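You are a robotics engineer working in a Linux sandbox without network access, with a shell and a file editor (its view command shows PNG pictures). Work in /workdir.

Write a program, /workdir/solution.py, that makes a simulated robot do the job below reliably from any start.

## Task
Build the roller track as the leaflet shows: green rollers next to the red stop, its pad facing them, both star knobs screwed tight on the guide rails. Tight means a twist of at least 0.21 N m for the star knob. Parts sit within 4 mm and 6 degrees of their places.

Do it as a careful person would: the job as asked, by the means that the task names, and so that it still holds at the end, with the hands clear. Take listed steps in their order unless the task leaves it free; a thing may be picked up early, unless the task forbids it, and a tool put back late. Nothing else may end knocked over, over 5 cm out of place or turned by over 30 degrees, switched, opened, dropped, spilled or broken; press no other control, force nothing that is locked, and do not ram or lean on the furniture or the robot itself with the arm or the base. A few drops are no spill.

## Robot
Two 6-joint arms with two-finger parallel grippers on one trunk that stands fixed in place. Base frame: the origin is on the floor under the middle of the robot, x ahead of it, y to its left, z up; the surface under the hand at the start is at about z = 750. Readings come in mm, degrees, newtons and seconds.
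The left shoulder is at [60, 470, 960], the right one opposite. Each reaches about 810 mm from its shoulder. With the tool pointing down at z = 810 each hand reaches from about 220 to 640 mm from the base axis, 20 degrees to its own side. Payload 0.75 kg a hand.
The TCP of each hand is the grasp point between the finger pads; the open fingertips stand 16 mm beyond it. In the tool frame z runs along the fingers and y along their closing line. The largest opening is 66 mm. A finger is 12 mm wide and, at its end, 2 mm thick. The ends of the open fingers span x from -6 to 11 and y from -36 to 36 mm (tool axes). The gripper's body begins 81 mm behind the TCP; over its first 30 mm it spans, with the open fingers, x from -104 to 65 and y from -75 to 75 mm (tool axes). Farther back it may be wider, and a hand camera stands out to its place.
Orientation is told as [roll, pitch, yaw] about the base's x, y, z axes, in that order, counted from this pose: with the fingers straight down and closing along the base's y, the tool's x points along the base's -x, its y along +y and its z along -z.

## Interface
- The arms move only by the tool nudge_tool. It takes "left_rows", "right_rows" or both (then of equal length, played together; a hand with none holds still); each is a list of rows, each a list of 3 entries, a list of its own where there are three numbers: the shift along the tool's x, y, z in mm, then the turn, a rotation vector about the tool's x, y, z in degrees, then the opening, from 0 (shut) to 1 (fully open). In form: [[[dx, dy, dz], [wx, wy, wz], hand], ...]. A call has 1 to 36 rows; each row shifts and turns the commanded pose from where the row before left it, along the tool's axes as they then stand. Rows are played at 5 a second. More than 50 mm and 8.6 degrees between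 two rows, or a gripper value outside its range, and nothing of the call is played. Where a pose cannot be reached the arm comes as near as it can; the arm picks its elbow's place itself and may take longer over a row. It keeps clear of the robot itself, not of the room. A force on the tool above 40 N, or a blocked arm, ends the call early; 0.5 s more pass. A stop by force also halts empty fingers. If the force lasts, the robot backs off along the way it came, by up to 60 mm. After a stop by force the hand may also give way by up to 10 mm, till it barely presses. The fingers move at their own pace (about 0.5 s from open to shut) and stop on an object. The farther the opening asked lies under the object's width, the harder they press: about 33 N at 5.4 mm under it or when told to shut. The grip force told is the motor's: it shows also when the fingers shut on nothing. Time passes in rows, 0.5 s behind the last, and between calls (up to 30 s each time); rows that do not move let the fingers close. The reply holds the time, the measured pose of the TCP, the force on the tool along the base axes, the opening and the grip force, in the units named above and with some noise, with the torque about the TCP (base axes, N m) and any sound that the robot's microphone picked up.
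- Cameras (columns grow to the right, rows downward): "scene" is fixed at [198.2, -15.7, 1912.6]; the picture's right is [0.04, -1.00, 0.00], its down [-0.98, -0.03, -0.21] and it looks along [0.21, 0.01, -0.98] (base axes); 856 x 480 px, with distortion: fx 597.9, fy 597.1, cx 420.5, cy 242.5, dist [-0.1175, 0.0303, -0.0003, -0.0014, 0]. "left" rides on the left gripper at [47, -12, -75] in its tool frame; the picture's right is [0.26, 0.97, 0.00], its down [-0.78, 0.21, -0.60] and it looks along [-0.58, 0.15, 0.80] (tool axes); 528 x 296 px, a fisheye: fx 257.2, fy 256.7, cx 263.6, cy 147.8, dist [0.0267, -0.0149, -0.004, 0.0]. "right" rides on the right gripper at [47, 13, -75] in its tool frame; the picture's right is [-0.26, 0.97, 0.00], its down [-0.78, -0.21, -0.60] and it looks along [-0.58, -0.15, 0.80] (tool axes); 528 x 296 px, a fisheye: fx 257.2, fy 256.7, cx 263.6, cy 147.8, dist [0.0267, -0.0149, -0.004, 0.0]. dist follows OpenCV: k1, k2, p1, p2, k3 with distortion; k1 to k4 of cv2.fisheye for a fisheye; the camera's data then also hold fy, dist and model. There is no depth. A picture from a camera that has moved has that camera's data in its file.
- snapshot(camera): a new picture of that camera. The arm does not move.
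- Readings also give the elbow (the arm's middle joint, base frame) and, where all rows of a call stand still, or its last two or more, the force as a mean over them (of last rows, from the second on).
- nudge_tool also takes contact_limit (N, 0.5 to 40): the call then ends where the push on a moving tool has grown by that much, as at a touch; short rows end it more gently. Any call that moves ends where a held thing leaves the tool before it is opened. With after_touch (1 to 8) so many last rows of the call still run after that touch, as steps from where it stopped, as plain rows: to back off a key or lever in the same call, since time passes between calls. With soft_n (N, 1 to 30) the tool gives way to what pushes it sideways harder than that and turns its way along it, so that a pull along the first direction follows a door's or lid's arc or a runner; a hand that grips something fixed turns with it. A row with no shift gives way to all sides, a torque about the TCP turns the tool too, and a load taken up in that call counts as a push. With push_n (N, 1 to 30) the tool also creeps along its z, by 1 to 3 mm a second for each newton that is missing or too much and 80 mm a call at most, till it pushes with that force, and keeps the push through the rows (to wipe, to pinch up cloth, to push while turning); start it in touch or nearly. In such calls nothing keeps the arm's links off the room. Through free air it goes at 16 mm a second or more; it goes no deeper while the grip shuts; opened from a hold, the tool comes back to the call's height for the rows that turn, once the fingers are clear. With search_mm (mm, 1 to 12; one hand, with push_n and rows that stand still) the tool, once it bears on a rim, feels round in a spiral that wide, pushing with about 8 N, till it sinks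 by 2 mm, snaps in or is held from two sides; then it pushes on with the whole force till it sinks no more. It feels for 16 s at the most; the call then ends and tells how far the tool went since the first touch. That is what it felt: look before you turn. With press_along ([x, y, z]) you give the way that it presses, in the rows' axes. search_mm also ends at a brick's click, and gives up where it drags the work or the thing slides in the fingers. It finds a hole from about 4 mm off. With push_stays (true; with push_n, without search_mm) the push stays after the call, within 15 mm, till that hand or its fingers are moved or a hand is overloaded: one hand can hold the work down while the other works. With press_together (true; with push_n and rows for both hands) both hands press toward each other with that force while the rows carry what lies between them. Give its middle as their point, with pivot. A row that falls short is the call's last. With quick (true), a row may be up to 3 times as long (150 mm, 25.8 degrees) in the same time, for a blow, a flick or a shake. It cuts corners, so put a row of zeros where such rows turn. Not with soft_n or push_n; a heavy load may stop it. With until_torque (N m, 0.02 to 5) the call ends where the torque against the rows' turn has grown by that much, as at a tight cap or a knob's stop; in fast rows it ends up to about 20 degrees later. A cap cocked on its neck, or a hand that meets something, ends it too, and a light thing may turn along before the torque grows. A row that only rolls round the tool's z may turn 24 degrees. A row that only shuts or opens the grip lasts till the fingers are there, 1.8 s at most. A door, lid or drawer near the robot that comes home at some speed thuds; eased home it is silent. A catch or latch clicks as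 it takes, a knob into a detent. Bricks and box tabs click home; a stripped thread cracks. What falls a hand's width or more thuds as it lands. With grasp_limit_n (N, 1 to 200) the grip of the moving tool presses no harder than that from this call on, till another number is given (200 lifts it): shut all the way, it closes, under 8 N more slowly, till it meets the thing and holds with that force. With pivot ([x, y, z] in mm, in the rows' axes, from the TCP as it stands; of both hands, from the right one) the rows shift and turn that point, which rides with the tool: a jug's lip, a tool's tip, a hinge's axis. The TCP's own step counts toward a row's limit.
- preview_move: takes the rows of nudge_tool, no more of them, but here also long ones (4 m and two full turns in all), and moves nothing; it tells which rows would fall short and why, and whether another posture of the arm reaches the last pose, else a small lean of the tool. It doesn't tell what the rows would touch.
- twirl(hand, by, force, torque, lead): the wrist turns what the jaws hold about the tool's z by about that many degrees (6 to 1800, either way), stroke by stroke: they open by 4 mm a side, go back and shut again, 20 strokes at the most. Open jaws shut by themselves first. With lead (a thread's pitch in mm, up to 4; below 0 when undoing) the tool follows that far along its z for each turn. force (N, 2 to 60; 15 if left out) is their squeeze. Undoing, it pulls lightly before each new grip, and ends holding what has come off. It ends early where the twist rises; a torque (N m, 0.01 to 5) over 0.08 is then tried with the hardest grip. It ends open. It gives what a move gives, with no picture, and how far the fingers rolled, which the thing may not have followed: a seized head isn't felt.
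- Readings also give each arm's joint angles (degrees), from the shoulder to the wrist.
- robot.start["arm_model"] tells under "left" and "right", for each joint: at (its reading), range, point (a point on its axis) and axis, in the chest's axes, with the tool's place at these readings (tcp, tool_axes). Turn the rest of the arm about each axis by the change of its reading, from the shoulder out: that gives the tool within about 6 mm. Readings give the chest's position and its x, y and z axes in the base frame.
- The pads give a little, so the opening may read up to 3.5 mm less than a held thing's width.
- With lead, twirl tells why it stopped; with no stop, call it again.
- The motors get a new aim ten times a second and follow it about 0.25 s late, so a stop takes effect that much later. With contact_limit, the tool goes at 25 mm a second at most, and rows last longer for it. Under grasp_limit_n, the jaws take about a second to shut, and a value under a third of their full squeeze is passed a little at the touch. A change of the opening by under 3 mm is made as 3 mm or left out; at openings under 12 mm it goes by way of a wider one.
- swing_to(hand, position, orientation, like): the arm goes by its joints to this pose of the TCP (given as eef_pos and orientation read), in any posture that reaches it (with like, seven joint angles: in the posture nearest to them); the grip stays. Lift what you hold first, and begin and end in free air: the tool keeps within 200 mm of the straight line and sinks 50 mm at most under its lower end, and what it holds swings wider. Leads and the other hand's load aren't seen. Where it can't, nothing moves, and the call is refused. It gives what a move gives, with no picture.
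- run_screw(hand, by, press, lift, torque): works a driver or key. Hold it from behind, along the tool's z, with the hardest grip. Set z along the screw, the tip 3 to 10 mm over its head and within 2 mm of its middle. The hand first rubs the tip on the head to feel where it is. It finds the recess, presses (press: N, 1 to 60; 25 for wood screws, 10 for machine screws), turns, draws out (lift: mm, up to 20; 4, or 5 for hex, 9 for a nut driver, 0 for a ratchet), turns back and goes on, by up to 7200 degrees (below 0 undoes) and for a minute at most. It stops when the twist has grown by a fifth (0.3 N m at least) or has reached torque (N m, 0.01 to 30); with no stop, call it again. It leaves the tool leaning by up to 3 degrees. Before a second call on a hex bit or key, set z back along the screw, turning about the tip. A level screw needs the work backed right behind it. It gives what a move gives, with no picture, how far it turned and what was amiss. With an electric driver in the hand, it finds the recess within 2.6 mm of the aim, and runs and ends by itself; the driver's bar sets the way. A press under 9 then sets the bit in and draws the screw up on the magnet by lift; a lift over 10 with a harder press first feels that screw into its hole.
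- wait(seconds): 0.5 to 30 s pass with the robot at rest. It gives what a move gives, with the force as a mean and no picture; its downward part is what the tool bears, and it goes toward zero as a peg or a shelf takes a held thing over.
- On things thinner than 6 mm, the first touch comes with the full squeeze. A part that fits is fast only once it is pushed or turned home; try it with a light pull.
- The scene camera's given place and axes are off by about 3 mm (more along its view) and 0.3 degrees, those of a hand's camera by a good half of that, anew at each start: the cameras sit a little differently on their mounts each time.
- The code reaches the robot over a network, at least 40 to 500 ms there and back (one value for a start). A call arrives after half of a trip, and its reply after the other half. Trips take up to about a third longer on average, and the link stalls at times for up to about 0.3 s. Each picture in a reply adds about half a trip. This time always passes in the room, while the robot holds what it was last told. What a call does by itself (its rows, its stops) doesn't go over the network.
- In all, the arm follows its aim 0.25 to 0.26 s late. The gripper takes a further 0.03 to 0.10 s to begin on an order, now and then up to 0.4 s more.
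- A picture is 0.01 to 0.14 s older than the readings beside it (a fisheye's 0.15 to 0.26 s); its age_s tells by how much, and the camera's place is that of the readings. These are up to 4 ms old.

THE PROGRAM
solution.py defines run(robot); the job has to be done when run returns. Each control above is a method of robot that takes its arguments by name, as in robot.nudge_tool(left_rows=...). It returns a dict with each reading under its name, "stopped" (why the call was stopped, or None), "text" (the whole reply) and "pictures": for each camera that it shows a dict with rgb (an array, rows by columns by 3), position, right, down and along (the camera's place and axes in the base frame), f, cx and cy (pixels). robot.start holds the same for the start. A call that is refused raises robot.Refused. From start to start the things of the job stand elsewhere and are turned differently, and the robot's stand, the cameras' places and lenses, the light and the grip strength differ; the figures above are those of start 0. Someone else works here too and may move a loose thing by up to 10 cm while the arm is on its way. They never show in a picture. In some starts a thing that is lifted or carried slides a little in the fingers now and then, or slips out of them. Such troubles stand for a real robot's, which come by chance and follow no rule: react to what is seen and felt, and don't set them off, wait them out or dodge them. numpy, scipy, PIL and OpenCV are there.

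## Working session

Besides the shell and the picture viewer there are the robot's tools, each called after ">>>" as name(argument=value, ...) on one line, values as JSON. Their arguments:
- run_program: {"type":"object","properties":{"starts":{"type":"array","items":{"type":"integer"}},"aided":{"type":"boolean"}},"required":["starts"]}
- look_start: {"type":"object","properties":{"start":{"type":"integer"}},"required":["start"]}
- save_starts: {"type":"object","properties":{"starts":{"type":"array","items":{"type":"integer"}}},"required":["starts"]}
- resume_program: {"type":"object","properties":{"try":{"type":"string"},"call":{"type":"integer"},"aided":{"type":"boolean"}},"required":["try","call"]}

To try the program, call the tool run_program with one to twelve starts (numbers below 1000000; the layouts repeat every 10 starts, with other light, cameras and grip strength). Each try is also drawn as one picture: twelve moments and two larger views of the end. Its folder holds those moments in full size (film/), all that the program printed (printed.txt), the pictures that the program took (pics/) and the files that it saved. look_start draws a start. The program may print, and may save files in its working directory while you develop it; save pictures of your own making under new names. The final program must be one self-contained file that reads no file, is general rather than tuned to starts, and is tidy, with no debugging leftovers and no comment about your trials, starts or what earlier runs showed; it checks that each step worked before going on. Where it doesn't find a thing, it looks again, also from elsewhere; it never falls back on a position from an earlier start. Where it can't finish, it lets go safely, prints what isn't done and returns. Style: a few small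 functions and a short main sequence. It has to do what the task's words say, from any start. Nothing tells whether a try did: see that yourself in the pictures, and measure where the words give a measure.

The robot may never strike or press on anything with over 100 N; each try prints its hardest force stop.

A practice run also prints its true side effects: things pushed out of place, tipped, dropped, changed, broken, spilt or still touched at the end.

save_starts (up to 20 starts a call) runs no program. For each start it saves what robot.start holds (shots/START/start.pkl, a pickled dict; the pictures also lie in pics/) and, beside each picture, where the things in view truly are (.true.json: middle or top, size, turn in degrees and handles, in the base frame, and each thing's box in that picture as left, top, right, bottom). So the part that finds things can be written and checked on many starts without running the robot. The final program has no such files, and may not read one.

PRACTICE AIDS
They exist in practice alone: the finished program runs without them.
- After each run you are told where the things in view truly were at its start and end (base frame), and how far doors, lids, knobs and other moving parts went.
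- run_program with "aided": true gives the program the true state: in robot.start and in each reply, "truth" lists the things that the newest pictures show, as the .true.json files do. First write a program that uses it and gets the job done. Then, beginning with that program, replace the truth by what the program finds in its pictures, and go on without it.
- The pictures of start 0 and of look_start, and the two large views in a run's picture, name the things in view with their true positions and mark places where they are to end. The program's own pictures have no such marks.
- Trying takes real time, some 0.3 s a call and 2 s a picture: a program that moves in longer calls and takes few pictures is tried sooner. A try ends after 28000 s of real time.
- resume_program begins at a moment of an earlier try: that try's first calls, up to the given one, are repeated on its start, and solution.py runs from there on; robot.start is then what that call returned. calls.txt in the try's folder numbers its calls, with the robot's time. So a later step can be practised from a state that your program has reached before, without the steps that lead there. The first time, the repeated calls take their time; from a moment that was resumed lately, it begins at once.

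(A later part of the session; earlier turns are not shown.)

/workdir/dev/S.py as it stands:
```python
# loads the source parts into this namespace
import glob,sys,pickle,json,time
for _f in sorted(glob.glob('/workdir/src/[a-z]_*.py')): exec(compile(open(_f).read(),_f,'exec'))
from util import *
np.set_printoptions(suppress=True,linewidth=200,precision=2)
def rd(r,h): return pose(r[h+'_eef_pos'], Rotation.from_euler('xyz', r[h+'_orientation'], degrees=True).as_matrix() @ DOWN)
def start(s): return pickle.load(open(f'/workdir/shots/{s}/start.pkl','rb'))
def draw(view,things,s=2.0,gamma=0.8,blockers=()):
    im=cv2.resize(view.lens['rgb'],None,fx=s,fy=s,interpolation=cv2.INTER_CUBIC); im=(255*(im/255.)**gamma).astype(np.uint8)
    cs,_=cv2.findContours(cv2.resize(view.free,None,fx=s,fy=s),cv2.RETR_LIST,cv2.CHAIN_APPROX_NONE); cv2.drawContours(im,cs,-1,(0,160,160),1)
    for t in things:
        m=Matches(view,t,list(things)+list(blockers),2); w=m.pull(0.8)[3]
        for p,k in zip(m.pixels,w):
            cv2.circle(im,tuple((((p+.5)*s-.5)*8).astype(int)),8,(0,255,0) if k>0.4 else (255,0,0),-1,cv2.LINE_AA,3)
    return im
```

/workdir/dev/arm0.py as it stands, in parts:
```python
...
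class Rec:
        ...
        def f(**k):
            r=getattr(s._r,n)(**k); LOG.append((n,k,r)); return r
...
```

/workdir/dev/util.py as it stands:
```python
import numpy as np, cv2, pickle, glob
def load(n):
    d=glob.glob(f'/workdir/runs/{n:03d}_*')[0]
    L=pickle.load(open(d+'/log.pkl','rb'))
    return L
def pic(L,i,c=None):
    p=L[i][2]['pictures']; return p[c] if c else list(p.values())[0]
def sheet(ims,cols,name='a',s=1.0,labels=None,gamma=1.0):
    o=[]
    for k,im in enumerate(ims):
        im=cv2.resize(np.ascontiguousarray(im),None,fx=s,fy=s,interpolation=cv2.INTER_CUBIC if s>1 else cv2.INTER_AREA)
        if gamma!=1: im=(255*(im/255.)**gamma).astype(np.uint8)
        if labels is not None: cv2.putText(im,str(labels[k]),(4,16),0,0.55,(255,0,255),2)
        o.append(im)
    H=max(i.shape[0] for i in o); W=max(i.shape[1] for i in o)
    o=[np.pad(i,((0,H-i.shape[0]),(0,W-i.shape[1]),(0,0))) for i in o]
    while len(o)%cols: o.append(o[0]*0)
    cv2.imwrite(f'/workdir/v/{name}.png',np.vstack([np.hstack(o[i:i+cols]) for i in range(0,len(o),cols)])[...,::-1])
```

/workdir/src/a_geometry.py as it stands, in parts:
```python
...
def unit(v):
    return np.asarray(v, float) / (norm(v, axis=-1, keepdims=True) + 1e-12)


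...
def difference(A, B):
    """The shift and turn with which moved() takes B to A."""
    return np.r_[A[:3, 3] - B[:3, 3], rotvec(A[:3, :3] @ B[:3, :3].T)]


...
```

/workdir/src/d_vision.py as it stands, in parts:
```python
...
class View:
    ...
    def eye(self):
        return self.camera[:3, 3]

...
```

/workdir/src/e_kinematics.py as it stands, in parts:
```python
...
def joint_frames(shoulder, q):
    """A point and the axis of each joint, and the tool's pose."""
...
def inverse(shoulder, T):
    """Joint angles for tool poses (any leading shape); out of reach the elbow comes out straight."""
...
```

View /workdir/v/a.png

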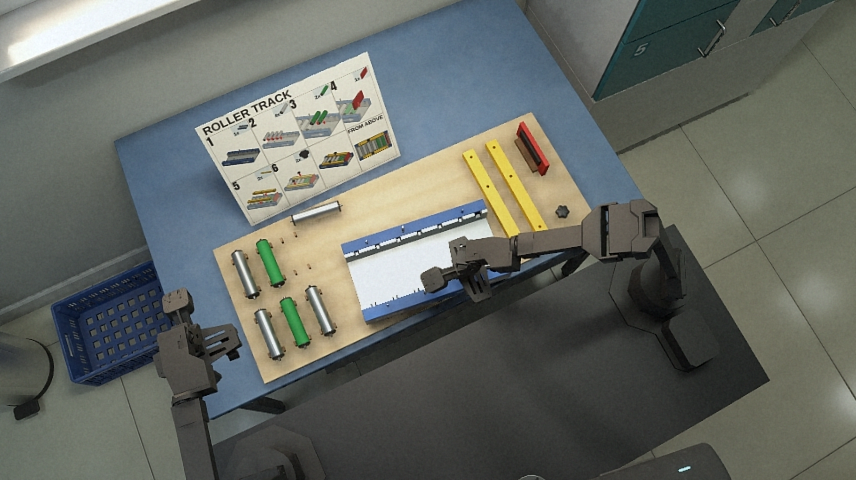

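```bash
cd /workdir/dev; export OMP_NUM_THREADS=1 OPENBLAS_NUM_THREADS=1; cat > cal2.py <<'E'
from S import *
D=pickle.load(open('cal.pkl','rb'))
def feats(sh,T):
    q=inverse(sh,T); P,A,T=joint_frames(sh,q); p=T[:3,3]; F={}
    tw=lambda a,c:np.r_[np.radians(np.cross(a,p-c)),a]
    # gravity moments
    hand=P[3]+T[:3,:3]@[0,0,80]; m=[(hand,1.0,5),((P[2]+P[3])/2,0.8,2),((P[1]+P[2])/2,0.8,1)]
    for j in range(6):
        t=tw(A[j],P[j]); F[f'off{j}']=(t,1.5); tau=sum(A[j]@np.cross(c-P[j],[0,0,-9.8*k])/1000 for c,k,l in m if j<=l)
        if j in(1,2,3,4): F[f'flex{j}']=(t*tau,.3 if j<3 else 1); F[f'play{j}']=(t*np.tanh(tau/0.05),.5)
        F[f'sin{j}']=(t*np.sin(np.radians(q[j])),.5); F[f'cos{j}']=(t*np.cos(np.radians(q[j])),.5)
    for k,e in enumerate(np.eye(3)):
        F[f'bs{k}']=(np.r_[e,0,0,0],5); F[f'br{k}']=(tw(e,sh),1); F[f'ts{k}']=(np.r_[T[:3,k],0,0,0],5); F[f'tr{k}']=(np.r_[0,0,0,T[:3,k]],1); F[f'wr{k}']=(np.r_[0,0,0,e],1)
    F['len1']=(np.r_[unit(P[2]-P[1]),0,0,0],2); F['len2']=(np.r_[A[3],0,0,0],2)
    return F
W=1/np.array([.5,.5,.5,.15,.15,.15])
def fitm(pre,show=False):
    o=[]
    for s in(0,7):
        for h in('right','left'):
            sh=np.array([60,470 if h=='left' else -470,960.]); d=[x for x in D if x[0]==s and x[1]==h and x[6]>.7]
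            Fs=[feats(sh,x[3]) for x in d]; N=[n for n in Fs[0] if n.startswith(pre)]; sg=np.array([Fs[0][n][1] for n in N])
            A=np.vstack([np.array([f[n][0]*W for n in N]).T for f in Fs]); b=np.concatenate([difference(x[4],x[3])*W for x in d])
            x=np.linalg.solve(A.T@A+np.diag(1/sg**2),A.T@b); r=(b-A@x).reshape(-1,6)/W
            o.append((r[:,:3].std(),r[:,3:].std()))
            if show: print(s,h,len(d),r.std(0),' '.join(f'{n}={v:.2f}' for n,v in zip(N,x)))
    print(pre,np.array(o).ravel())
fitm(('off',)); fitm(('off','bs'));
for e in('flex','play','sin','br','ts','tr','wr','len'): fitm(('off','bs',e)+(('cos',) if e=='sin' else ()))
fitm(('off','bs','flex','play3','play4'),1)
fitm(('off','bs','flex','play3','play4','ts','tr','br','len'),1)
E
python cal2.py
```

```text
('off',) [1.48 0.19 1.56 0.31 1.25 0.24 1.75 0.22]
('off', 'bs') [0.51 0.15 0.79 0.19 0.75 0.23 0.69 0.19]
('off', 'bs', 'flex') [0.47 0.13 0.69 0.18 0.71 0.22 0.63 0.18]
('off', 'bs', 'play') [0.47 0.14 0.71 0.18 0.74 0.23 0.66 0.17]
('off', 'bs', 'sin', 'cos') [0.46 0.13 0.63 0.17 0.66 0.22 0.62 0.17]
('off', 'bs', 'br') [0.49 0.14 0.74 0.15 0.56 0.18 0.66 0.17]
('off', 'bs', 'ts') [0.38 0.15 0.66 0.19 0.66 0.24 0.61 0.19]
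('off', 'bs', 'tr') [0.51 0.11 0.79 0.15 0.72 0.18 0.7  0.15]
('off', 'bs', 'wr') [0.47 0.14 0.73 0.15 0.66 0.17 0.65 0.16]
('off', 'bs', 'len') [0.49 0.15 0.66 0.19 0.71 0.24 0.67 0.19]
0 right 28 [0.46 0.54 0.39 0.12 0.17 0.09] off0=0.78 off1=0.21 flex1=0.00 off2=-0.48 flex2=0.01 off3=-2.18 flex3=0.47 play3=-0.01 off4=-1.48 flex4=-0.21 play4=0.01 off5=0.15 bs0=-6.68 bs1=0.54 bs2=0.68
0 left 28 [0.74 0.61 0.75 0.16 0.19 0.12] off0=-1.41 off1=0.26 flex1=0.01 off2=-1.01 flex2=0.18 off3=4.74 flex3=0.55 play3=0.04 off4=-1.75 flex4=-0.50 play4=0.17 off5=2.22 bs0=-7.16 bs1=-4.48 bs2=1.08
7 right 27 [0.54 0.69 0.87 0.26 0.22 0.11] off0=-0.45 off1=0.27 flex1=-0.04 off2=-0.60 flex2=0.12 off3=1.56 flex3=0.75 play3=-0.08 off4=-1.22 flex4=0.38 play4=-0.08 off5=-2.23 bs0=-3.87 bs1=-1.63 bs2=1.54
7 left 28 [0.61 0.62 0.66 0.15 0.23 0.12] off0=-0.84 off1=-0.02 flex1=0.01 off2=-0.21 flex2=-0.02 off3=2.56 flex3=0.61 play3=-0.00 off4=2.30 flex4=-0.02 play4=0.08 off5=0.10 bs0=6.87 bs1=-1.42 bs2=0.24
('off', 'bs', 'flex', 'play3', 'play4') [0.47 0.13 0.7  0.17 0.71 0.21 0.63 0.17]
0 right 28 [0.36 0.34 0.32 0.11 0.1  0.06] off0=0.51 off1=-0.28 flex1=0.01 off2=-0.33 flex2=-0.02 off3=-2.16 flex3=-0.17 play3=0.02 off4=-1.29 flex4=-0.25 play4=-0.02 off5=0.08 bs0=-6.73 br0=-0.22 ts0=-0.45 tr0=0.10 bs1=0.44 br1=0.28 ts1=0.43 tr1=-0.19 bs2=-0.65 br2=0.23 ts2=-0.71 tr2=0.03 len1=0.03 len2=0.56
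0 left 28 [0.54 0.61 0.43 0.11 0.11 0.08] off0=-0.93 off1=-0.55 flex1=0.03 off2=-0.17 flex2=-0.04 off3=4.53 flex3=-0.34 play3=0.03 off4=-1.53 flex4=-0.48 play4=0.05 off5=1.60 bs0=-8.14 br0=0.50 ts0=-0.14 tr0=-0.16 bs1=-3.55 br1=0.31 ts1=-0.03 tr1=-0.06 bs2=-2.10 br2=-0.41 ts2=-1.73 tr2=0.71 len1=0.50 len2=1.77
7 right 27 [0.37 0.5  0.37 0.16 0.14 0.08] off0=-0.20 off1=-0.46 flex1=-0.00 off2=-0.40 flex2=0.08 off3=1.18 flex3=0.16 play3=-0.01 off4=-1.23 flex4=-0.26 play4=-0.02 off5=-1.42 bs0=-3.62 br0=0.10 ts0=-0.58 tr0=-0.29 bs1=-1.91 br1=0.53 ts1=0.33 tr1=-0.03 bs2=1.15 br2=-0.09 ts2=-0.42 tr2=-0.63 len1=-0.33 len2=0.15
7 left 28 [0.52 0.55 0.52 0.14 0.13 0.08] off0=-0.55 off1=-0.74 flex1=0.02 off2=0.13 flex2=-0.13 off3=2.62 flex3=-0.05 play3=-0.08 off4=2.48 flex4=-0.28 play4=0.04 off5=0.11 bs0=6.48 br0=0.32 ts0=-0.15 tr0=-0.11 bs1=-1.87 br1=0.63 ts1=0.20 tr1=-0.21 bs2=-1.75 br2=-0.24 ts2=-2.10 tr2=0.05 len1=-0.56 len2=0.40
('off', 'bs', 'flex', 'play3', 'play4', 'ts', 'tr', 'br', 'len') [0.34 0.09 0.53 0.1  0.42 0.13 0.53 0.12]
```

```bash
cd /workdir; ls; ls src dev runs; wc -l src/*.py dev/*.py; cat src/a_geometry.py src/b_shapes.py src/c_parts.py
```

```text
dev
pics
runs
shots
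solution.py
src
start0
v
dev:
S.py
arm0.py
ba0.py
base0.py
cal.pkl
cal.py
cal2.py
cam0.py
cams3.pkl
e1.py
e2.py
e3.py
fing.py
fing2.py
frm.py
hv.py
jac.py
prt.py
refine.py
util.py

runs:
002_start2
003_start0
004_start0
005_start0
005_start7

src:
a_geometry.py
b_shapes.py
c_parts.py
d_vision.py
e_kinematics.py
   71 src/a_geometry.py
   65 src/b_shapes.py
   54 src/c_parts.py
  170 src/d_vision.py
   41 src/e_kinematics.py
   15 dev/S.py
   36 dev/arm0.py
   31 dev/ba0.py
   52 dev/base0.py
   22 dev/cal.py
   31 dev/cal2.py
   16 dev/cam0.py
   12 dev/e1.py
   21 dev/e2.py
   20 dev/e3.py
   22 dev/fing.py
   27 dev/fing2.py
   22 dev/frm.py
   12 dev/hv.py
   10 dev/jac.py
   36 dev/prt.py
   41 dev/refine.py
   18 dev/util.py
  845 total
"""Builds the roller track: steel rollers, green rollers, end stop, guide rails, star knobs.

Lengths are in mm and angles in degrees; poses are 4 x 4 matrices.
"""
import itertools

import cv2
import numpy as np
from scipy.spatial import ConvexHull
from scipy.spatial.transform import Rotation

# ---------------------------------------------------------------- geometry

X, Y, Z = np.eye(3)
DOWN = np.diag([-1.0, 1.0, -1.0])
norm = np.linalg.norm


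def unit(v):
    return np.asarray(v, float) / (norm(v, axis=-1, keepdims=True) + 1e-12)


def rot(vector):
    return cv2.Rodrigues(np.radians(np.asarray(vector, float)))[0]


def rotvec(R):
    return np.degrees(Rotation.from_matrix(R).as_rotvec())


def pose(p=(0, 0, 0), R=np.eye(3)):
    T = np.eye(4)
    T[:3, :3], T[:3, 3] = R, p
    return T


def turned(vector):
    return pose(R=rot(vector))


def inv(T):
    return pose(-T[:3, :3].T @ T[:3, 3], T[:3, :3].T)


def apply(T, points):
    return np.asarray(points, float) @ T[:3, :3].T + T[:3, 3]


def moved(T, shift, turn=(0, 0, 0)):
    """T shifted along the outer axes and turned about its own origin."""
    return pose(T[:3, 3] + shift, rot(turn) @ T[:3, :3])


def difference(A, B):
    """The shift and turn with which moved() takes B to A."""
    return np.r_[A[:3, 3] - B[:3, 3], rotvec(A[:3, :3] @ B[:3, :3].T)]


def between(A, B, share):
    d = difference(B, A) * share
    return moved(A, d[:3], d[3:])


def angle(a, b):
    return np.degrees(np.arccos(np.clip(unit(a) @ unit(b), -1, 1)))


def heading(v):
    return np.degrees(np.arctan2(v[1], v[0]))


# ---------------------------------------------------------------- shapes

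def box(xs, ys, zs):
    return np.array(list(itertools.product(xs, ys, zs)), float)


def lathe(profile, at=(0, 0), sides=20):
    """Corners of a round solid about z, from (radius, height) pairs."""
    a = np.arange(sides) * 2 * np.pi / sides
    return np.vstack([np.c_[at[0] + r * np.cos(a), at[1] + r * np.sin(a), np.full(sides, z)] for r, z in profile])


class Shape:
    """A thing made of convex solids, each given as (colour, corners)."""

    def __init__(self, solids, step=1.0, spacing=3.0, creases=True):
        self.spacing, self.splits = spacing, []
        self.corners = np.vstack([corners for _, corners in solids])
        self.planes, edges, colours = [], [], []
        for colour, corners in solids:
            hull = ConvexHull(corners)
            self.planes.append(np.unique(hull.equations.round(5), axis=0))
            for face, others in enumerate(hull.neighbors):
                for k, other in enumerate(others):
                    m, n = hull.equations[[face, other], :3]
                    if other > face and m @ n < 0.9999:
                        a, b = corners[np.delete(hull.simplices[face], k)]
                        count = max(1, round(norm(b - a) / step))
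                        edges += [(a + (b - a) * (i + 0.5) / count, (b - a) / count, m, n) for i in range(count)]
                        colours += [colour] * count
            self.splits.append(len(colours))
        self.splits.pop()
        self.points, self.steps, self.side_a, self.side_b = np.transpose(edges, (1, 0, 2))
        self.colours = np.array(colours)
        self.sharp = creases & (np.sum(self.side_a * self.side_b, 1) < 0.85)
        self.rank = np.arange(len(colours)) * 0.618034 % 1
        self.exposed = self.distance(self.points + 0.8 * unit(self.side_a + self.side_b)) > 0.3
        for a, b in ((self.side_a, self.side_b), (self.side_b, self.side_a)):
            beyond = self.points + 0.7 * unit(b - a * np.sum(a * b, 1)[:, None]) - 0.3 * a
            self.exposed &= (self.distance(beyond) > -0.1) | (self.colours != "steel")

    def distance(self, points):
        """About how far points lie outside the shape."""
        return np.min([np.max(points @ p[:, :3].T + p[:, 3], axis=-1) for p in self.planes], axis=0)

    def hides(self, eye, points, grown=-0.3):
        """Which points the shape hides from the eye."""
        hidden = np.zeros(len(points), bool)
        for p in self.planes:
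            slope = (points - eye) @ p[:, :3].T + 1e-9
            t = (grown - p[:, :3] @ eye - p[:, 3]) / slope
            enter, leave = np.where(slope < 0, t, 0).max(1), np.where(slope > 0, t, 1).min(1)
            hidden |= np.maximum(enter, 0) < np.minimum(leave, 1)
        return hidden

    def edges(self, eye, spacing):
        """Edge samples seen from the eye, about spacing (radians) apart, and which of them are outline."""
        sight = self.points - eye
        a, b = np.sum(self.side_a * sight, 1) < 0, np.sum(self.side_b * sight, 1) < 0
        length = norm(np.cross(self.steps, sight), axis=1) / np.sum(sight ** 2, 1)
        seen = np.flatnonzero(((a != b) | (a & self.sharp)) & self.exposed & (self.rank < length / spacing))
        seen = seen[~self.hides(eye, self.points[seen])]
        return seen, (a != b)[seen]


def finger_shape(side):
    wedge = np.vstack([box((-1.15, 8.7), (0, 2), [16]), box([-26], (6.8, 25), [-53.4]), [18, 6.8, -43.4], [18.7, 23, -33.4]])
    root = pose([0, 0, -51.1], rot(3.2 * X))
    bulge = apply(root, lathe([(9, 7.5), (9, 26.3)], (18.85, 0), 28)[:, [0, 2, 1]])
    plate = apply(root, box((-10, 19.4), (7.5, 26.3), (-30, -5)))
    return Shape([("dark", c * [1, side, 1]) for c in (wedge, bulge, plate)], step=0.6, creases=False)


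FINGERS = {side: finger_shape(side) for side in (1, -1)}


TABLE, BOARD_TOP = 750.0, 762.0
WALL_TOP, STUD_TOP = 50.0, 82.0
NOTCHES, STOP_SLOT = [-150, -98, -46, 6, 58, 110], 156
STUD_X, PIN_X, RAIL_Y = -30, 120, 80


def frame_shape():
    solids = [("steel", box((-180, 180), (-62.2, 62.2), (0, 7.5)))]
    cuts = [(-180, 0, 0)] + [(x, 6.3, 3.3) for x in NOTCHES] + [(STOP_SLOT, 9.5, 6.5), (180, 0, 0)]
    for s in (1, -1):
        ledge = (62.2 * s, 70 * s)
        solids.append(("blue", box((-180, 180), (70 * s, 98 * s), (0, WALL_TOP))))
        metal = [np.vstack([box((a + mouth_a, b - mouth_b), ledge, [WALL_TOP]),
                            box((a + gap_a, b - gap_b), ledge, (0, WALL_TOP - 3))])
                 for (a, mouth_a, gap_a), (b, mouth_b, gap_b) in zip(cuts, cuts[1:])]
        metal += [box((-170, 130), ledge, (0, 40)), box((130, 175), ledge, (0, 31))]
        metal += [lathe([(2.6, 49), (2.6, STUD_TOP)], (STUD_X, RAIL_Y * s), 12)]
        metal += [lathe([(2.9, 49), (2.9, 62), (1.5, 66)], (x, RAIL_Y * s), 12) for x in (-PIN_X, PIN_X)]
        solids += [("steel", corners) for corners in metal]
    return Shape(solids, step=1.5)


def roller_shape(colour):
    solids = [(colour, lathe([(15, -58), (15, 58)], sides=32)), ("steel", lathe([(2.5, -68), (2.5, 68)], sides=12))]
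    solids += [("dark", lathe([(15, 58 * s), (15, 60 * s)], sides=32)) for s in (1, -1)]
    return Shape([(c, corners[:, [2, 0, 1]]) for c, corners in solids])


def knob_shape():
    solids = [lathe([(8.6, -13), (8.6, 2)]), lathe([(13.4, 0.5), (13.4, 11.5), (6, 13)])]
    solids += [lathe([(3.7, 0), (4.8, 1.2), (4.8, 10.6), (3.7, 11.8)], 11.8 * rot(60 * k * Z)[:2, 0], 12) for k in range(6)]
    return Shape([("dark", corners) for corners in solids], step=0.7, spacing=2, creases=False)


BOARD = Shape([("wood", box((-180, 180), (-450, 450), (-12, 0)))], step=2, spacing=5)
SHAPES = {
    "frame": frame_shape(), "steel": roller_shape("steel"), "green": roller_shape("green"), "knob": knob_shape(),
    "stop": Shape([("red", box((-68, 68), (-6, 6), (-30, 30))), ("dark", box((-49.5, 49.5), (5, 13.7), (2, 26)))]),
    "rail": Shape([("yellow", box((-140, 140), (-15, 15), (-10, 10)))]
                  + [("dark", lathe([(3.5, -10.05), (3.5, 10.05)], (x, 0))) for x in (-PIN_X, STUD_X, PIN_X)]),
}
```

```bash
cd /workdir; cat src/d_vision.py src/e_kinematics.py
```

```text
# ---------------------------------------------------------------- pictures

# Weights on log(rgb) that rise when a thing of that colour is entered.
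TINTS = {"blue": (-1, 0, 1), "yellow": (0.5, 0.5, -1), "red": (1, -1, 0), "green": (-0.5, 1, -0.5),
         "dark": (-0.2, -0.2, -0.2), "wood": (1, 0, -1), "steel": (0, 0, 0)}


class Thing:
    """A shape at a pose, with the doubt about that pose (shift and turn, in the outer axes or in given ones)."""

    def __init__(self, shape, T, doubt=0.0, axes=np.eye(3)):
        self.shape, self.T, self.doubt, self.axes = shape, T, np.ones(6) * doubt, axes
        self.support = self.samples = 0
        self.weight = np.zeros((6, 6))


class View:
    """A picture; its camera sits at mount on a carrier whose pose is T."""

    def __init__(self, picture, T=None, mount=np.eye(4), doubt=0.0):
        self.lens, self.mount, self.doubt, self.axes = picture, mount, np.ones(6) * doubt, np.eye(3)
        self.T = camera_pose(picture) if T is None else T
        self.rgb = cv2.GaussianBlur(picture["rgb"].astype(np.float32), (0, 0), 0.7)
        self.free = np.zeros(self.rgb.shape[:2], np.uint8)
        self.free[2:-2, 2:-2] = 1
        if picture["model"] == "fisheye":
            rows, columns = np.indices(self.free.shape)
            self.free[np.hypot(columns - picture["cx"], rows - picture["cy"]) > 1.07 * picture["f"]] = 0

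    @property
    def camera(self):
        return self.T @ self.mount

    @property
    def eye(self):
        return self.camera[:3, 3]

    def project(self, points):
        x, y, z = np.moveaxis(apply(inv(self.camera), points), -1, 0)
        k = self.lens["dist"]
        if self.lens["model"] == "fisheye":
            r = np.hypot(x, y) + 1e-9
            t = np.minimum(np.arctan2(r, z), 1.5)
            s = t * np.polyval([k[3], k[2], k[1], k[0], 1], t * t) / r
            a, b = x * s, y * s
        else:
            z = np.maximum(z, 0.6 * np.hypot(x, y))
            x, y = x / z, y / z
            r2 = x * x + y * y
            s = np.polyval([k[4], k[1], k[0], 1], r2)
            a = x * s + 2 * k[2] * x * y + k[3] * (r2 + 2 * x * x)
            b = y * s + 2 * k[3] * x * y + k[2] * (r2 + 2 * y * y)
        return np.stack([a * self.lens["f"] + self.lens["cx"], b * self.lens["fy"] + self.lens["cy"]], -1)

    def rays(self, pixels):
        c = self.lens
        K = np.array([[c["f"], 0, c["cx"]], [0, c["fy"], c["cy"]], [0, 0, 1]])
        undo = cv2.fisheye.undistortPoints if c["model"] == "fisheye" else cv2.undistortPoints
        flat = undo(np.array(pixels, float).reshape(-1, 1, 2), K, np.array(c["dist"], float)).reshape(-1, 2)
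        return unit(np.c_[flat, np.ones(len(flat))]) @ self.camera[:3, :3].T

    def on_level(self, pixels, z):
        rays = self.rays(pixels)
        return self.eye + rays * (z - self.eye[2]) / np.minimum(rays[:, 2:], -1e-3)

    def silhouette(self, shape, T, grown=0):
        mask = np.zeros(self.free.shape, np.uint8)
        pixels = (self.project(apply(T, shape.points)) * 8).astype(np.int32)
        for part in np.split(pixels, shape.splits):
            cv2.fillConvexPoly(mask, cv2.convexHull(part), 1, shift=3)
        return cv2.dilate(mask, np.ones((2 * grown + 1,) * 2, np.uint8)) > 0

    def cover(self, shape, T, grown=3):
        self.free[self.silhouette(shape, T, grown)] = 0


def camera_pose(picture):
    u, _, v = np.linalg.svd(np.array([picture["right"], picture["down"], picture["along"]]).T)
    return pose(picture["position"], u @ v)


def sample(image, pixels):
    """Image values at pixels (any leading shape); 0 outside."""
    flat = pixels.reshape(-1, 2).astype(np.float32)
    grid = np.pad(flat, ((0, 512 - len(flat) % 512), (0, 0))).reshape(-1, 512, 2)
    values = cv2.remap(image, grid, None, cv2.INTER_LINEAR)
    return values.reshape((-1,) + image.shape[2:])[:len(flat)].reshape(pixels.shape[:-1] + image.shape[2:])


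class Matches:
    """The picture's edges that lie within reach pixels across each visible edge sample of a thing."""

    def __init__(self, view, thing, others, reach):
        self.view, self.thing, shape = view, thing, thing.shape
        seen, outline = shape.edges(apply(inv(thing.T), view.eye), shape.spacing / view.lens["f"])
        points = apply(thing.T, shape.points[seen])
        keep = sample(view.free, view.project(points)) > 0
        for other in others:
            if other is not thing:
                keep[keep] = ~other.shape.hides(apply(inv(other.T), view.eye), apply(inv(other.T), points[keep]), -1)
        seen, outline, points = seen[keep], outline[keep], points[keep]
        self.points, self.pixels = shape.points[seen], view.project(points)
        along = unit(view.project(apply(thing.T, self.points + 0.1 * shape.steps[seen])) - self.pixels)
        outward = view.project(apply(thing.T, self.points + 0.1 * (shape.side_a + shape.side_b)[seen])) - self.pixels
        across = along[:, ::-1] * [1, -1]
        self.across = across * np.where(np.sum(across * outward, 1) < 0, -1, 1)[:, None]
        tint = np.array([TINTS[c] for c in shape.colours[seen]]).reshape(-1, 3) * outline[:, None]
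        self.offsets, self.strengths = self.peaks(along, tint, int(reach) + 3)

    def peaks(self, along, tint, half):
        steps = np.arange(-half, half + 1.0)
        line = self.pixels[:, None] + steps[:, None] * self.across[:, None]
        rgb = sum(sample(self.view.rgb, line + k * along[:, None]) for k in (-1, 0, 1)) / 3
        slope = norm(rgb[:, 2:] - rgb[:, :-2], axis=2)
        before, here, after = slope[:, :-2], slope[:, 1:-1], slope[:, 2:]
        shade = np.einsum("nsc,nc->ns", np.log(rgb + 12), tint)
        entering = np.clip(0.1 + (shade[:, :-4] - shade[:, 4:]) / 0.12, 0, 1)
        strength = here ** 2 / (here ** 2 + 14 ** 2) * np.where(tint.any(1)[:, None], entering, 0.7)
        strength *= (here >= before) & (here > after) & (sample(self.view.free, line[:, 2:-2]) > 0)
        offset = steps[2:-2] + np.clip(0.5 * (after - before) / np.maximum(2 * here - before - after, 1e-6), -1, 1)
        best = np.argsort(-strength, axis=1)[:, :4]
        return np.take_along_axis(offset, best, 1), np.take_along_axis(strength, best, 1) ** 2

    def pull(self, blur):
        """Each sample's place, its pixel gradient in space, its way to the picture's edge, and a weight."""
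        points = apply(self.thing.T, self.points)
        pixels = self.view.project(points[:, None] + 0.01 * np.eye(4, 3, -1))
        here = np.einsum("nkc,nc->nk", pixels - self.pixels[:, None], self.across)
        gaps = self.offsets - here[:, :1]
        shares = self.strengths * np.exp(-0.5 * (gaps / blur) ** 2)
        total = shares.sum(1) + 1e-9
        return points, (here[:, 1:] - here[:, :1]) * 100, (shares * gaps).sum(1) / total, total / (total + 0.15)


def fit(views, things, reach=8.0, blockers=()):
    """Moves views and things, each within its doubt, until the things' edges lie on the pictures' edges."""
    bodies = list(views) + list(things)
    priors = [b.T for b in bodies]
    while True:
        matches = [Matches(v, t, list(things) + list(blockers), reach) for v in views for t in things]
        for blur in np.array([0.5, 0.42, 0.35, 0.3]) * max(reach, 2.6):
            fit_step(bodies, priors, matches, blur)
        if reach < 2.6:
            break
        reach *= 0.55
    for thing in things:
        weights = np.concatenate([m.pull(0.8)[3] for m in matches if m.thing is thing])
        thing.samples, thing.support = len(weights), weights.sum() / (len(weights) + 3) / 0.85


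def fit_step(bodies, priors, matches, blur):
    H, g = np.zeros((6 * len(bodies),) * 2), np.zeros(6 * len(bodies))
    for m in matches:
        points, gradient, gap, weight = m.pull(blur)
        J = np.zeros((len(points), len(g)))
        for body, sign in ((m.thing, 1), (m.view, -1)):
            i = 6 * bodies.index(body)
            J[:, i:i + 6] = sign * np.c_[gradient, np.radians(np.cross(points - body.T[:3, 3], gradient))]
        H += J.T * weight @ J / max(blur, 1.0) ** 2
        g += J.T @ (weight * gap) / max(blur, 1.0) ** 2
    for i, (body, prior) in enumerate(zip(bodies, priors)):
        s, axes = slice(6 * i, 6 * i + 6), np.kron(np.eye(2), body.axes)
        body.weight = H[s, s].copy()
        stiffness = axes / (body.doubt + 1e-4) ** 2 @ axes.T
        H[s, s] += stiffness
        g[s] += stiffness @ difference(prior, body.T)
    for body, step in zip(bodies, np.linalg.solve(H, g).reshape(-1, 6)):
        body.T = moved(body.T, step[:3], step[3:])


# ---------------------------------------------------------------- kinematics

UPPER_ARM, UPPER_BEND, FOREARM, HAND_LENGTH = 305.94, 11.31, 300.0, 200.0
JOINT_LOW = np.array([-175, -104, 11.5, -175, -105, -175])
JOINT_HIGH = np.array([175, 70, 178, 175, 126, 175])


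def about(axis, angles):
    return Rotation.from_euler(axis, np.reshape(angles, (-1, 1)), degrees=True).as_matrix().reshape(np.shape(angles) + (3, 3))


def joint_frames(shoulder, q):
    """A point and the axis of each joint, and the tool's pose."""
    base = rot(q[0] * Z)
    fore = base @ rot((q[1] + q[2]) * Y)
    rolled = fore @ rot(q[3] * Z)
    tool = rolled @ rot(q[4] * Y) @ rot(q[5] * Z)
    elbow = shoulder + UPPER_ARM * (base @ rot((q[1] + UPPER_BEND) * Y))[:, 2]
    wrist = elbow + FOREARM * fore[:, 2]
    return (np.array([shoulder, shoulder, elbow, wrist, wrist, wrist]),
            np.array([Z, base[:, 1], base[:, 1], fore[:, 2], rolled[:, 1], tool[:, 2]]),
            pose(wrist + HAND_LENGTH * tool[:, 2], tool))


def forward(shoulder, q):
    return joint_frames(shoulder, q)[2]


def inverse(shoulder, T):
    """Joint angles for tool poses (any leading shape); out of reach the elbow comes out straight."""
    wrist = T[..., :3, 3] - HAND_LENGTH * T[..., :3, 2] - shoulder
    d = norm(wrist, axis=-1)
    turn, dip = np.degrees(np.arctan2(wrist[..., 1], wrist[..., 0])), np.degrees(np.arccos(wrist[..., 2] / d))
    a, b = (np.degrees(np.arccos(np.clip((near ** 2 + d * d - far ** 2) / (2 * near * d), -1, 1)))
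            for near, far in ((UPPER_ARM, FOREARM), (FOREARM, UPPER_ARM)))
    M = about("y", -dip - b) @ about("z", -turn) @ T[..., :3, :3]
    hand = np.degrees([np.arctan2(M[..., 1, 2], M[..., 0, 2]), np.arccos(np.clip(M[..., 2, 2], -1, 1)),
                       np.arctan2(M[..., 2, 1], -M[..., 2, 0])])
    return np.stack([turn, dip - a - UPPER_BEND, a + b + UPPER_BEND, *hand], -1)
```

```bash
cd /workdir/dev; cat S.py util.py hv.py arm0.py e3.py cal2.py
```

```text
# loads the source parts into this namespace
import glob,sys,pickle,json,time
for _f in sorted(glob.glob('/workdir/src/[a-z]_*.py')): exec(compile(open(_f).read(),_f,'exec'))
from util import *
np.set_printoptions(suppress=True,linewidth=200,precision=2)
def rd(r,h): return pose(r[h+'_eef_pos'], Rotation.from_euler('xyz', r[h+'_orientation'], degrees=True).as_matrix() @ DOWN)
def start(s): return pickle.load(open(f'/workdir/shots/{s}/start.pkl','rb'))
def draw(view,things,s=2.0,gamma=0.8,blockers=()):
    im=cv2.resize(view.lens['rgb'],None,fx=s,fy=s,interpolation=cv2.INTER_CUBIC); im=(255*(im/255.)**gamma).astype(np.uint8)
    cs,_=cv2.findContours(cv2.resize(view.free,None,fx=s,fy=s),cv2.RETR_LIST,cv2.CHAIN_APPROX_NONE); cv2.drawContours(im,cs,-1,(0,160,160),1)
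    for t in things:
        m=Matches(view,t,list(things)+list(blockers),2); w=m.pull(0.8)[3]
        for p,k in zip(m.pixels,w):
            cv2.circle(im,tuple((((p+.5)*s-.5)*8).astype(int)),8,(0,255,0) if k>0.4 else (255,0,0),-1,cv2.LINE_AA,3)
    return im
import numpy as np, cv2, pickle, glob
def load(n):
    d=glob.glob(f'/workdir/runs/{n:03d}_*')[0]
    L=pickle.load(open(d+'/log.pkl','rb'))
    return L
def pic(L,i,c=None):
    p=L[i][2]['pictures']; return p[c] if c else list(p.values())[0]
def sheet(ims,cols,name='a',s=1.0,labels=None,gamma=1.0):
    o=[]
    for k,im in enumerate(ims):
        im=cv2.resize(np.ascontiguousarray(im),None,fx=s,fy=s,interpolation=cv2.INTER_CUBIC if s>1 else cv2.INTER_AREA)
        if gamma!=1: im=(255*(im/255.)**gamma).astype(np.uint8)
        if labels is not None: cv2.putText(im,str(labels[k]),(4,16),0,0.55,(255,0,255),2)
        o.append(im)
    H=max(i.shape[0] for i in o); W=max(i.shape[1] for i in o)
    o=[np.pad(i,((0,H-i.shape[0]),(0,W-i.shape[1]),(0,0))) for i in o]
    while len(o)%cols: o.append(o[0]*0)
    cv2.imwrite(f'/workdir/v/{name}.png',np.vstack([np.hstack(o[i:i+cols]) for i in range(0,len(o),cols)])[...,::-1])
from refine import *
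def mount(st,h):
    p=st['pictures'][h]; M=inv(rd(st,h))@camera_pose(p)
    v=View(p,pose(M[:3,3]),pose(R=M[:3,:3]),[2,2,2,.05,.05,.05]); th=[Thing(FINGERS[s],pose([0,33*s,0])) for s in(1,-1)]
    fit([v],th,24); return v.camera
def handview(L,i,M,doubt=(6,6,6,3,3,3),E=None):
    h=L[i][1]['camera']; j=i
    while 'clock' not in L[j][2]: j-=1
    r=L[j][2]; T=rd(r,h); v=View(pic(L,i),T,M,doubt); v.read=T; v.r=r
    for s in(1,-1): v.cover(FINGERS[s],T@pose([0,s*r[h+'_opening']/2,0]))
    if E is not None: v.T=E(T)
    return v
import pickle,time
LOG=[]
class Rec:
    def __init__(s,robot): s._r=robot; s.start=robot.start; s.Refused=robot.Refused; LOG.append(('start',{},robot.start))
    def __getattr__(s,n):
        def f(**k):
            r=getattr(s._r,n)(**k); LOG.append((n,k,r)); return r
        return f
def save(): pickle.dump(LOG,open('log.pkl','wb'))
STICK=np.array([.12,.85,.42,.2,.2,.15])
class Arm0:
    def __init__(s,robot,h):
        s.robot,s.h=robot,h; s.sh=np.array([60,470 if h=='left' else -470,960.]); s.lag=np.zeros(6); s.g=1.; s.note(robot.start)
    def note(s,r):
        s.r=r; s.T=pose(r[s.h+'_eef_pos'],Rotation.from_euler('xyz',r[s.h+'_orientation'],degrees=True).as_matrix()@DOWN); s.q=inverse(s.sh,s.T)
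    def go(s,T,g=None,mm=40,deg=8,ff=True,still=0,quiet=False,**k):
        if g is not None: s.g=g
        q0=s.q+s.lag; q1=inverse(s.sh,T); assert (q1>JOINT_LOW+3).all() and (q1<JOINT_HIGH-3).all(),q1
        if ff: q1=q1+np.where(abs(q1-s.q)>0.08,STICK*np.sign(q1-s.q),s.lag)
        A=forward(s.sh,q0); B=forward(s.sh,q1)
        for n in range(1,200):
            P=[forward(s.sh,q0+(q1-q0)*i/n) for i in range(n+1)]; D=[inv(a)@b for a,b in zip(P,P[1:])]
            rows=[[d[:3,3].tolist(),rotvec(d[:3,:3]).tolist(),s.g] for d in D]
            if max(max(norm(r[0])/mm,norm(r[1])/deg) for r in rows)<=1: break
        rows+=[[[0,0,0],[0,0,0],s.g]]*still
        for i in range(0,len(rows),36): r=s.robot.nudge_tool(**{s.h+'_rows':rows[i:i+36]},**k)
        s.note(r); s.lag=np.clip(q1-s.q,-STICK,STICK)
        if not quiet: s.show(T)
        return r
    def show(s,T=None):
        r=s.r;h=s.h
        print(len(LOG)-1,h,r['clock'],s.T[:3,3],'err',None if T is None else difference(s.T,T).round(1),'F',r[h+'_force'],r[h+'_ft_torque'],'op',r[h+'_opening'],r[h+'_grip_force'],[(k,v) for k,v in r.items() if v is not None and not k.startswith(('left_','right_','chest','text','clock','pictures','truth')) and 'joints allow' not in k])
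    def grip(s,g,n=1,**k):
        s.g=g; s.note(s.robot.nudge_tool(**{s.h+'_rows':[[[0,0,0],[0,0,0],g]]*n},**k)); s.show()
    def snap(s): return s.robot.snapshot(camera=s.h)
def tool(p,yaw=0,pitch=0,roll=0): return pose(p,rot(yaw*Z)@rot(pitch*Y)@rot(roll*X)@DOWN)
def run(robot):
    robot=Rec(robot); rg=np.random.default_rng(1); A={h:Arm0(robot,h) for h in('left','right')}
    try:
        A['left'].go(tool([300,450,1020]))
        for h,s in(('right',-1),('left',1)):
            a=A[h]; n=0
            while n<22:
                tg=np.array([rg.uniform(380,500),s*rg.uniform(-50,380),780]); yaw=rg.uniform(-170,170); R=rot(yaw*Z)@rot(rg.uniform(-20,45)*Y)@rot(rg.uniform(-35,35)*X)@DOWN
                cam=tg-rg.uniform(220,330)*R@unit([-0.35,0,0.93]); T=pose(cam-R@[47,0,-75],R); q=inverse(a.sh,T)
                if not((q>JOINT_LOW+8).all() and (q<JOINT_HIGH-6).all()) or T[2,3]<920 or q[4]<25 or T[0,3]>540 or T[0,3]<280 or abs(q[3])>80: continue
                a.go(T,still=1); a.snap(); n+=1
                if n%7==0:
                    for sg in(1,-1):
                        a.go(forward(a.sh,q+sg*2.5)); a.go(T,still=1); a.snap()
            a.go(tool([300,450*s,1020]))
        a=A['right']
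        a.go(tool([345,-90,870],90)); a.go(tool([347,-94,808],90),mm=15); a.snap(); a.grip(0)
        a.go(tool([317,-94,808],90),mm=5);a.go(tool([277,-94,808],90),mm=5); a.snap(); robot.snapshot(camera='scene')
        a.grip(1); a.go(tool([277,-94,900],90))
    finally: save()
from S import *
D=pickle.load(open('cal.pkl','rb'))
def feats(sh,T):
    q=inverse(sh,T); P,A,T=joint_frames(sh,q); p=T[:3,3]; F={}
    tw=lambda a,c:np.r_[np.radians(np.cross(a,p-c)),a]
    # gravity moments
    hand=P[3]+T[:3,:3]@[0,0,80]; m=[(hand,1.0,5),((P[2]+P[3])/2,0.8,2),((P[1]+P[2])/2,0.8,1)]
    for j in range(6):
        t=tw(A[j],P[j]); F[f'off{j}']=(t,1.5); tau=sum(A[j]@np.cross(c-P[j],[0,0,-9.8*k])/1000 for c,k,l in m if j<=l)
        if j in(1,2,3,4): F[f'flex{j}']=(t*tau,.3 if j<3 else 1); F[f'play{j}']=(t*np.tanh(tau/0.05),.5)
        F[f'sin{j}']=(t*np.sin(np.radians(q[j])),.5); F[f'cos{j}']=(t*np.cos(np.radians(q[j])),.5)
    for k,e in enumerate(np.eye(3)):
        F[f'bs{k}']=(np.r_[e,0,0,0],5); F[f'br{k}']=(tw(e,sh),1); F[f'ts{k}']=(np.r_[T[:3,k],0,0,0],5); F[f'tr{k}']=(np.r_[0,0,0,T[:3,k]],1); F[f'wr{k}']=(np.r_[0,0,0,e],1)
    F['len1']=(np.r_[unit(P[2]-P[1]),0,0,0],2); F['len2']=(np.r_[A[3],0,0,0],2)
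    return F
W=1/np.array([.5,.5,.5,.15,.15,.15])
def fitm(pre,show=False):
    o=[]
    for s in(0,7):
        for h in('right','left'):
            sh=np.array([60,470 if h=='left' else -470,960.]); d=[x for x in D if x[0]==s and x[1]==h and x[6]>.7]
            Fs=[feats(sh,x[3]) for x in d]; N=[n for n in Fs[0] if n.startswith(pre)]; sg=np.array([Fs[0][n][1] for n in N])
            A=np.vstack([np.array([f[n][0]*W for n in N]).T for f in Fs]); b=np.concatenate([difference(x[4],x[3])*W for x in d])
            x=np.linalg.solve(A.T@A+np.diag(1/sg**2),A.T@b); r=(b-A@x).reshape(-1,6)/W
            o.append((r[:,:3].std(),r[:,3:].std()))
            if show: print(s,h,len(d),r.std(0),' '.join(f'{n}={v:.2f}' for n,v in zip(N,x)))
    print(pre,np.array(o).ravel())
fitm(('off',)); fitm(('off','bs'));
for e in('flex','play','sin','br','ts','tr','wr','len'): fitm(('off','bs',e)+(('cos',) if e=='sin' else ()))
fitm(('off','bs','flex','play3','play4'),1)
fitm(('off','bs','flex','play3','play4','ts','tr','br','len'),1)
```

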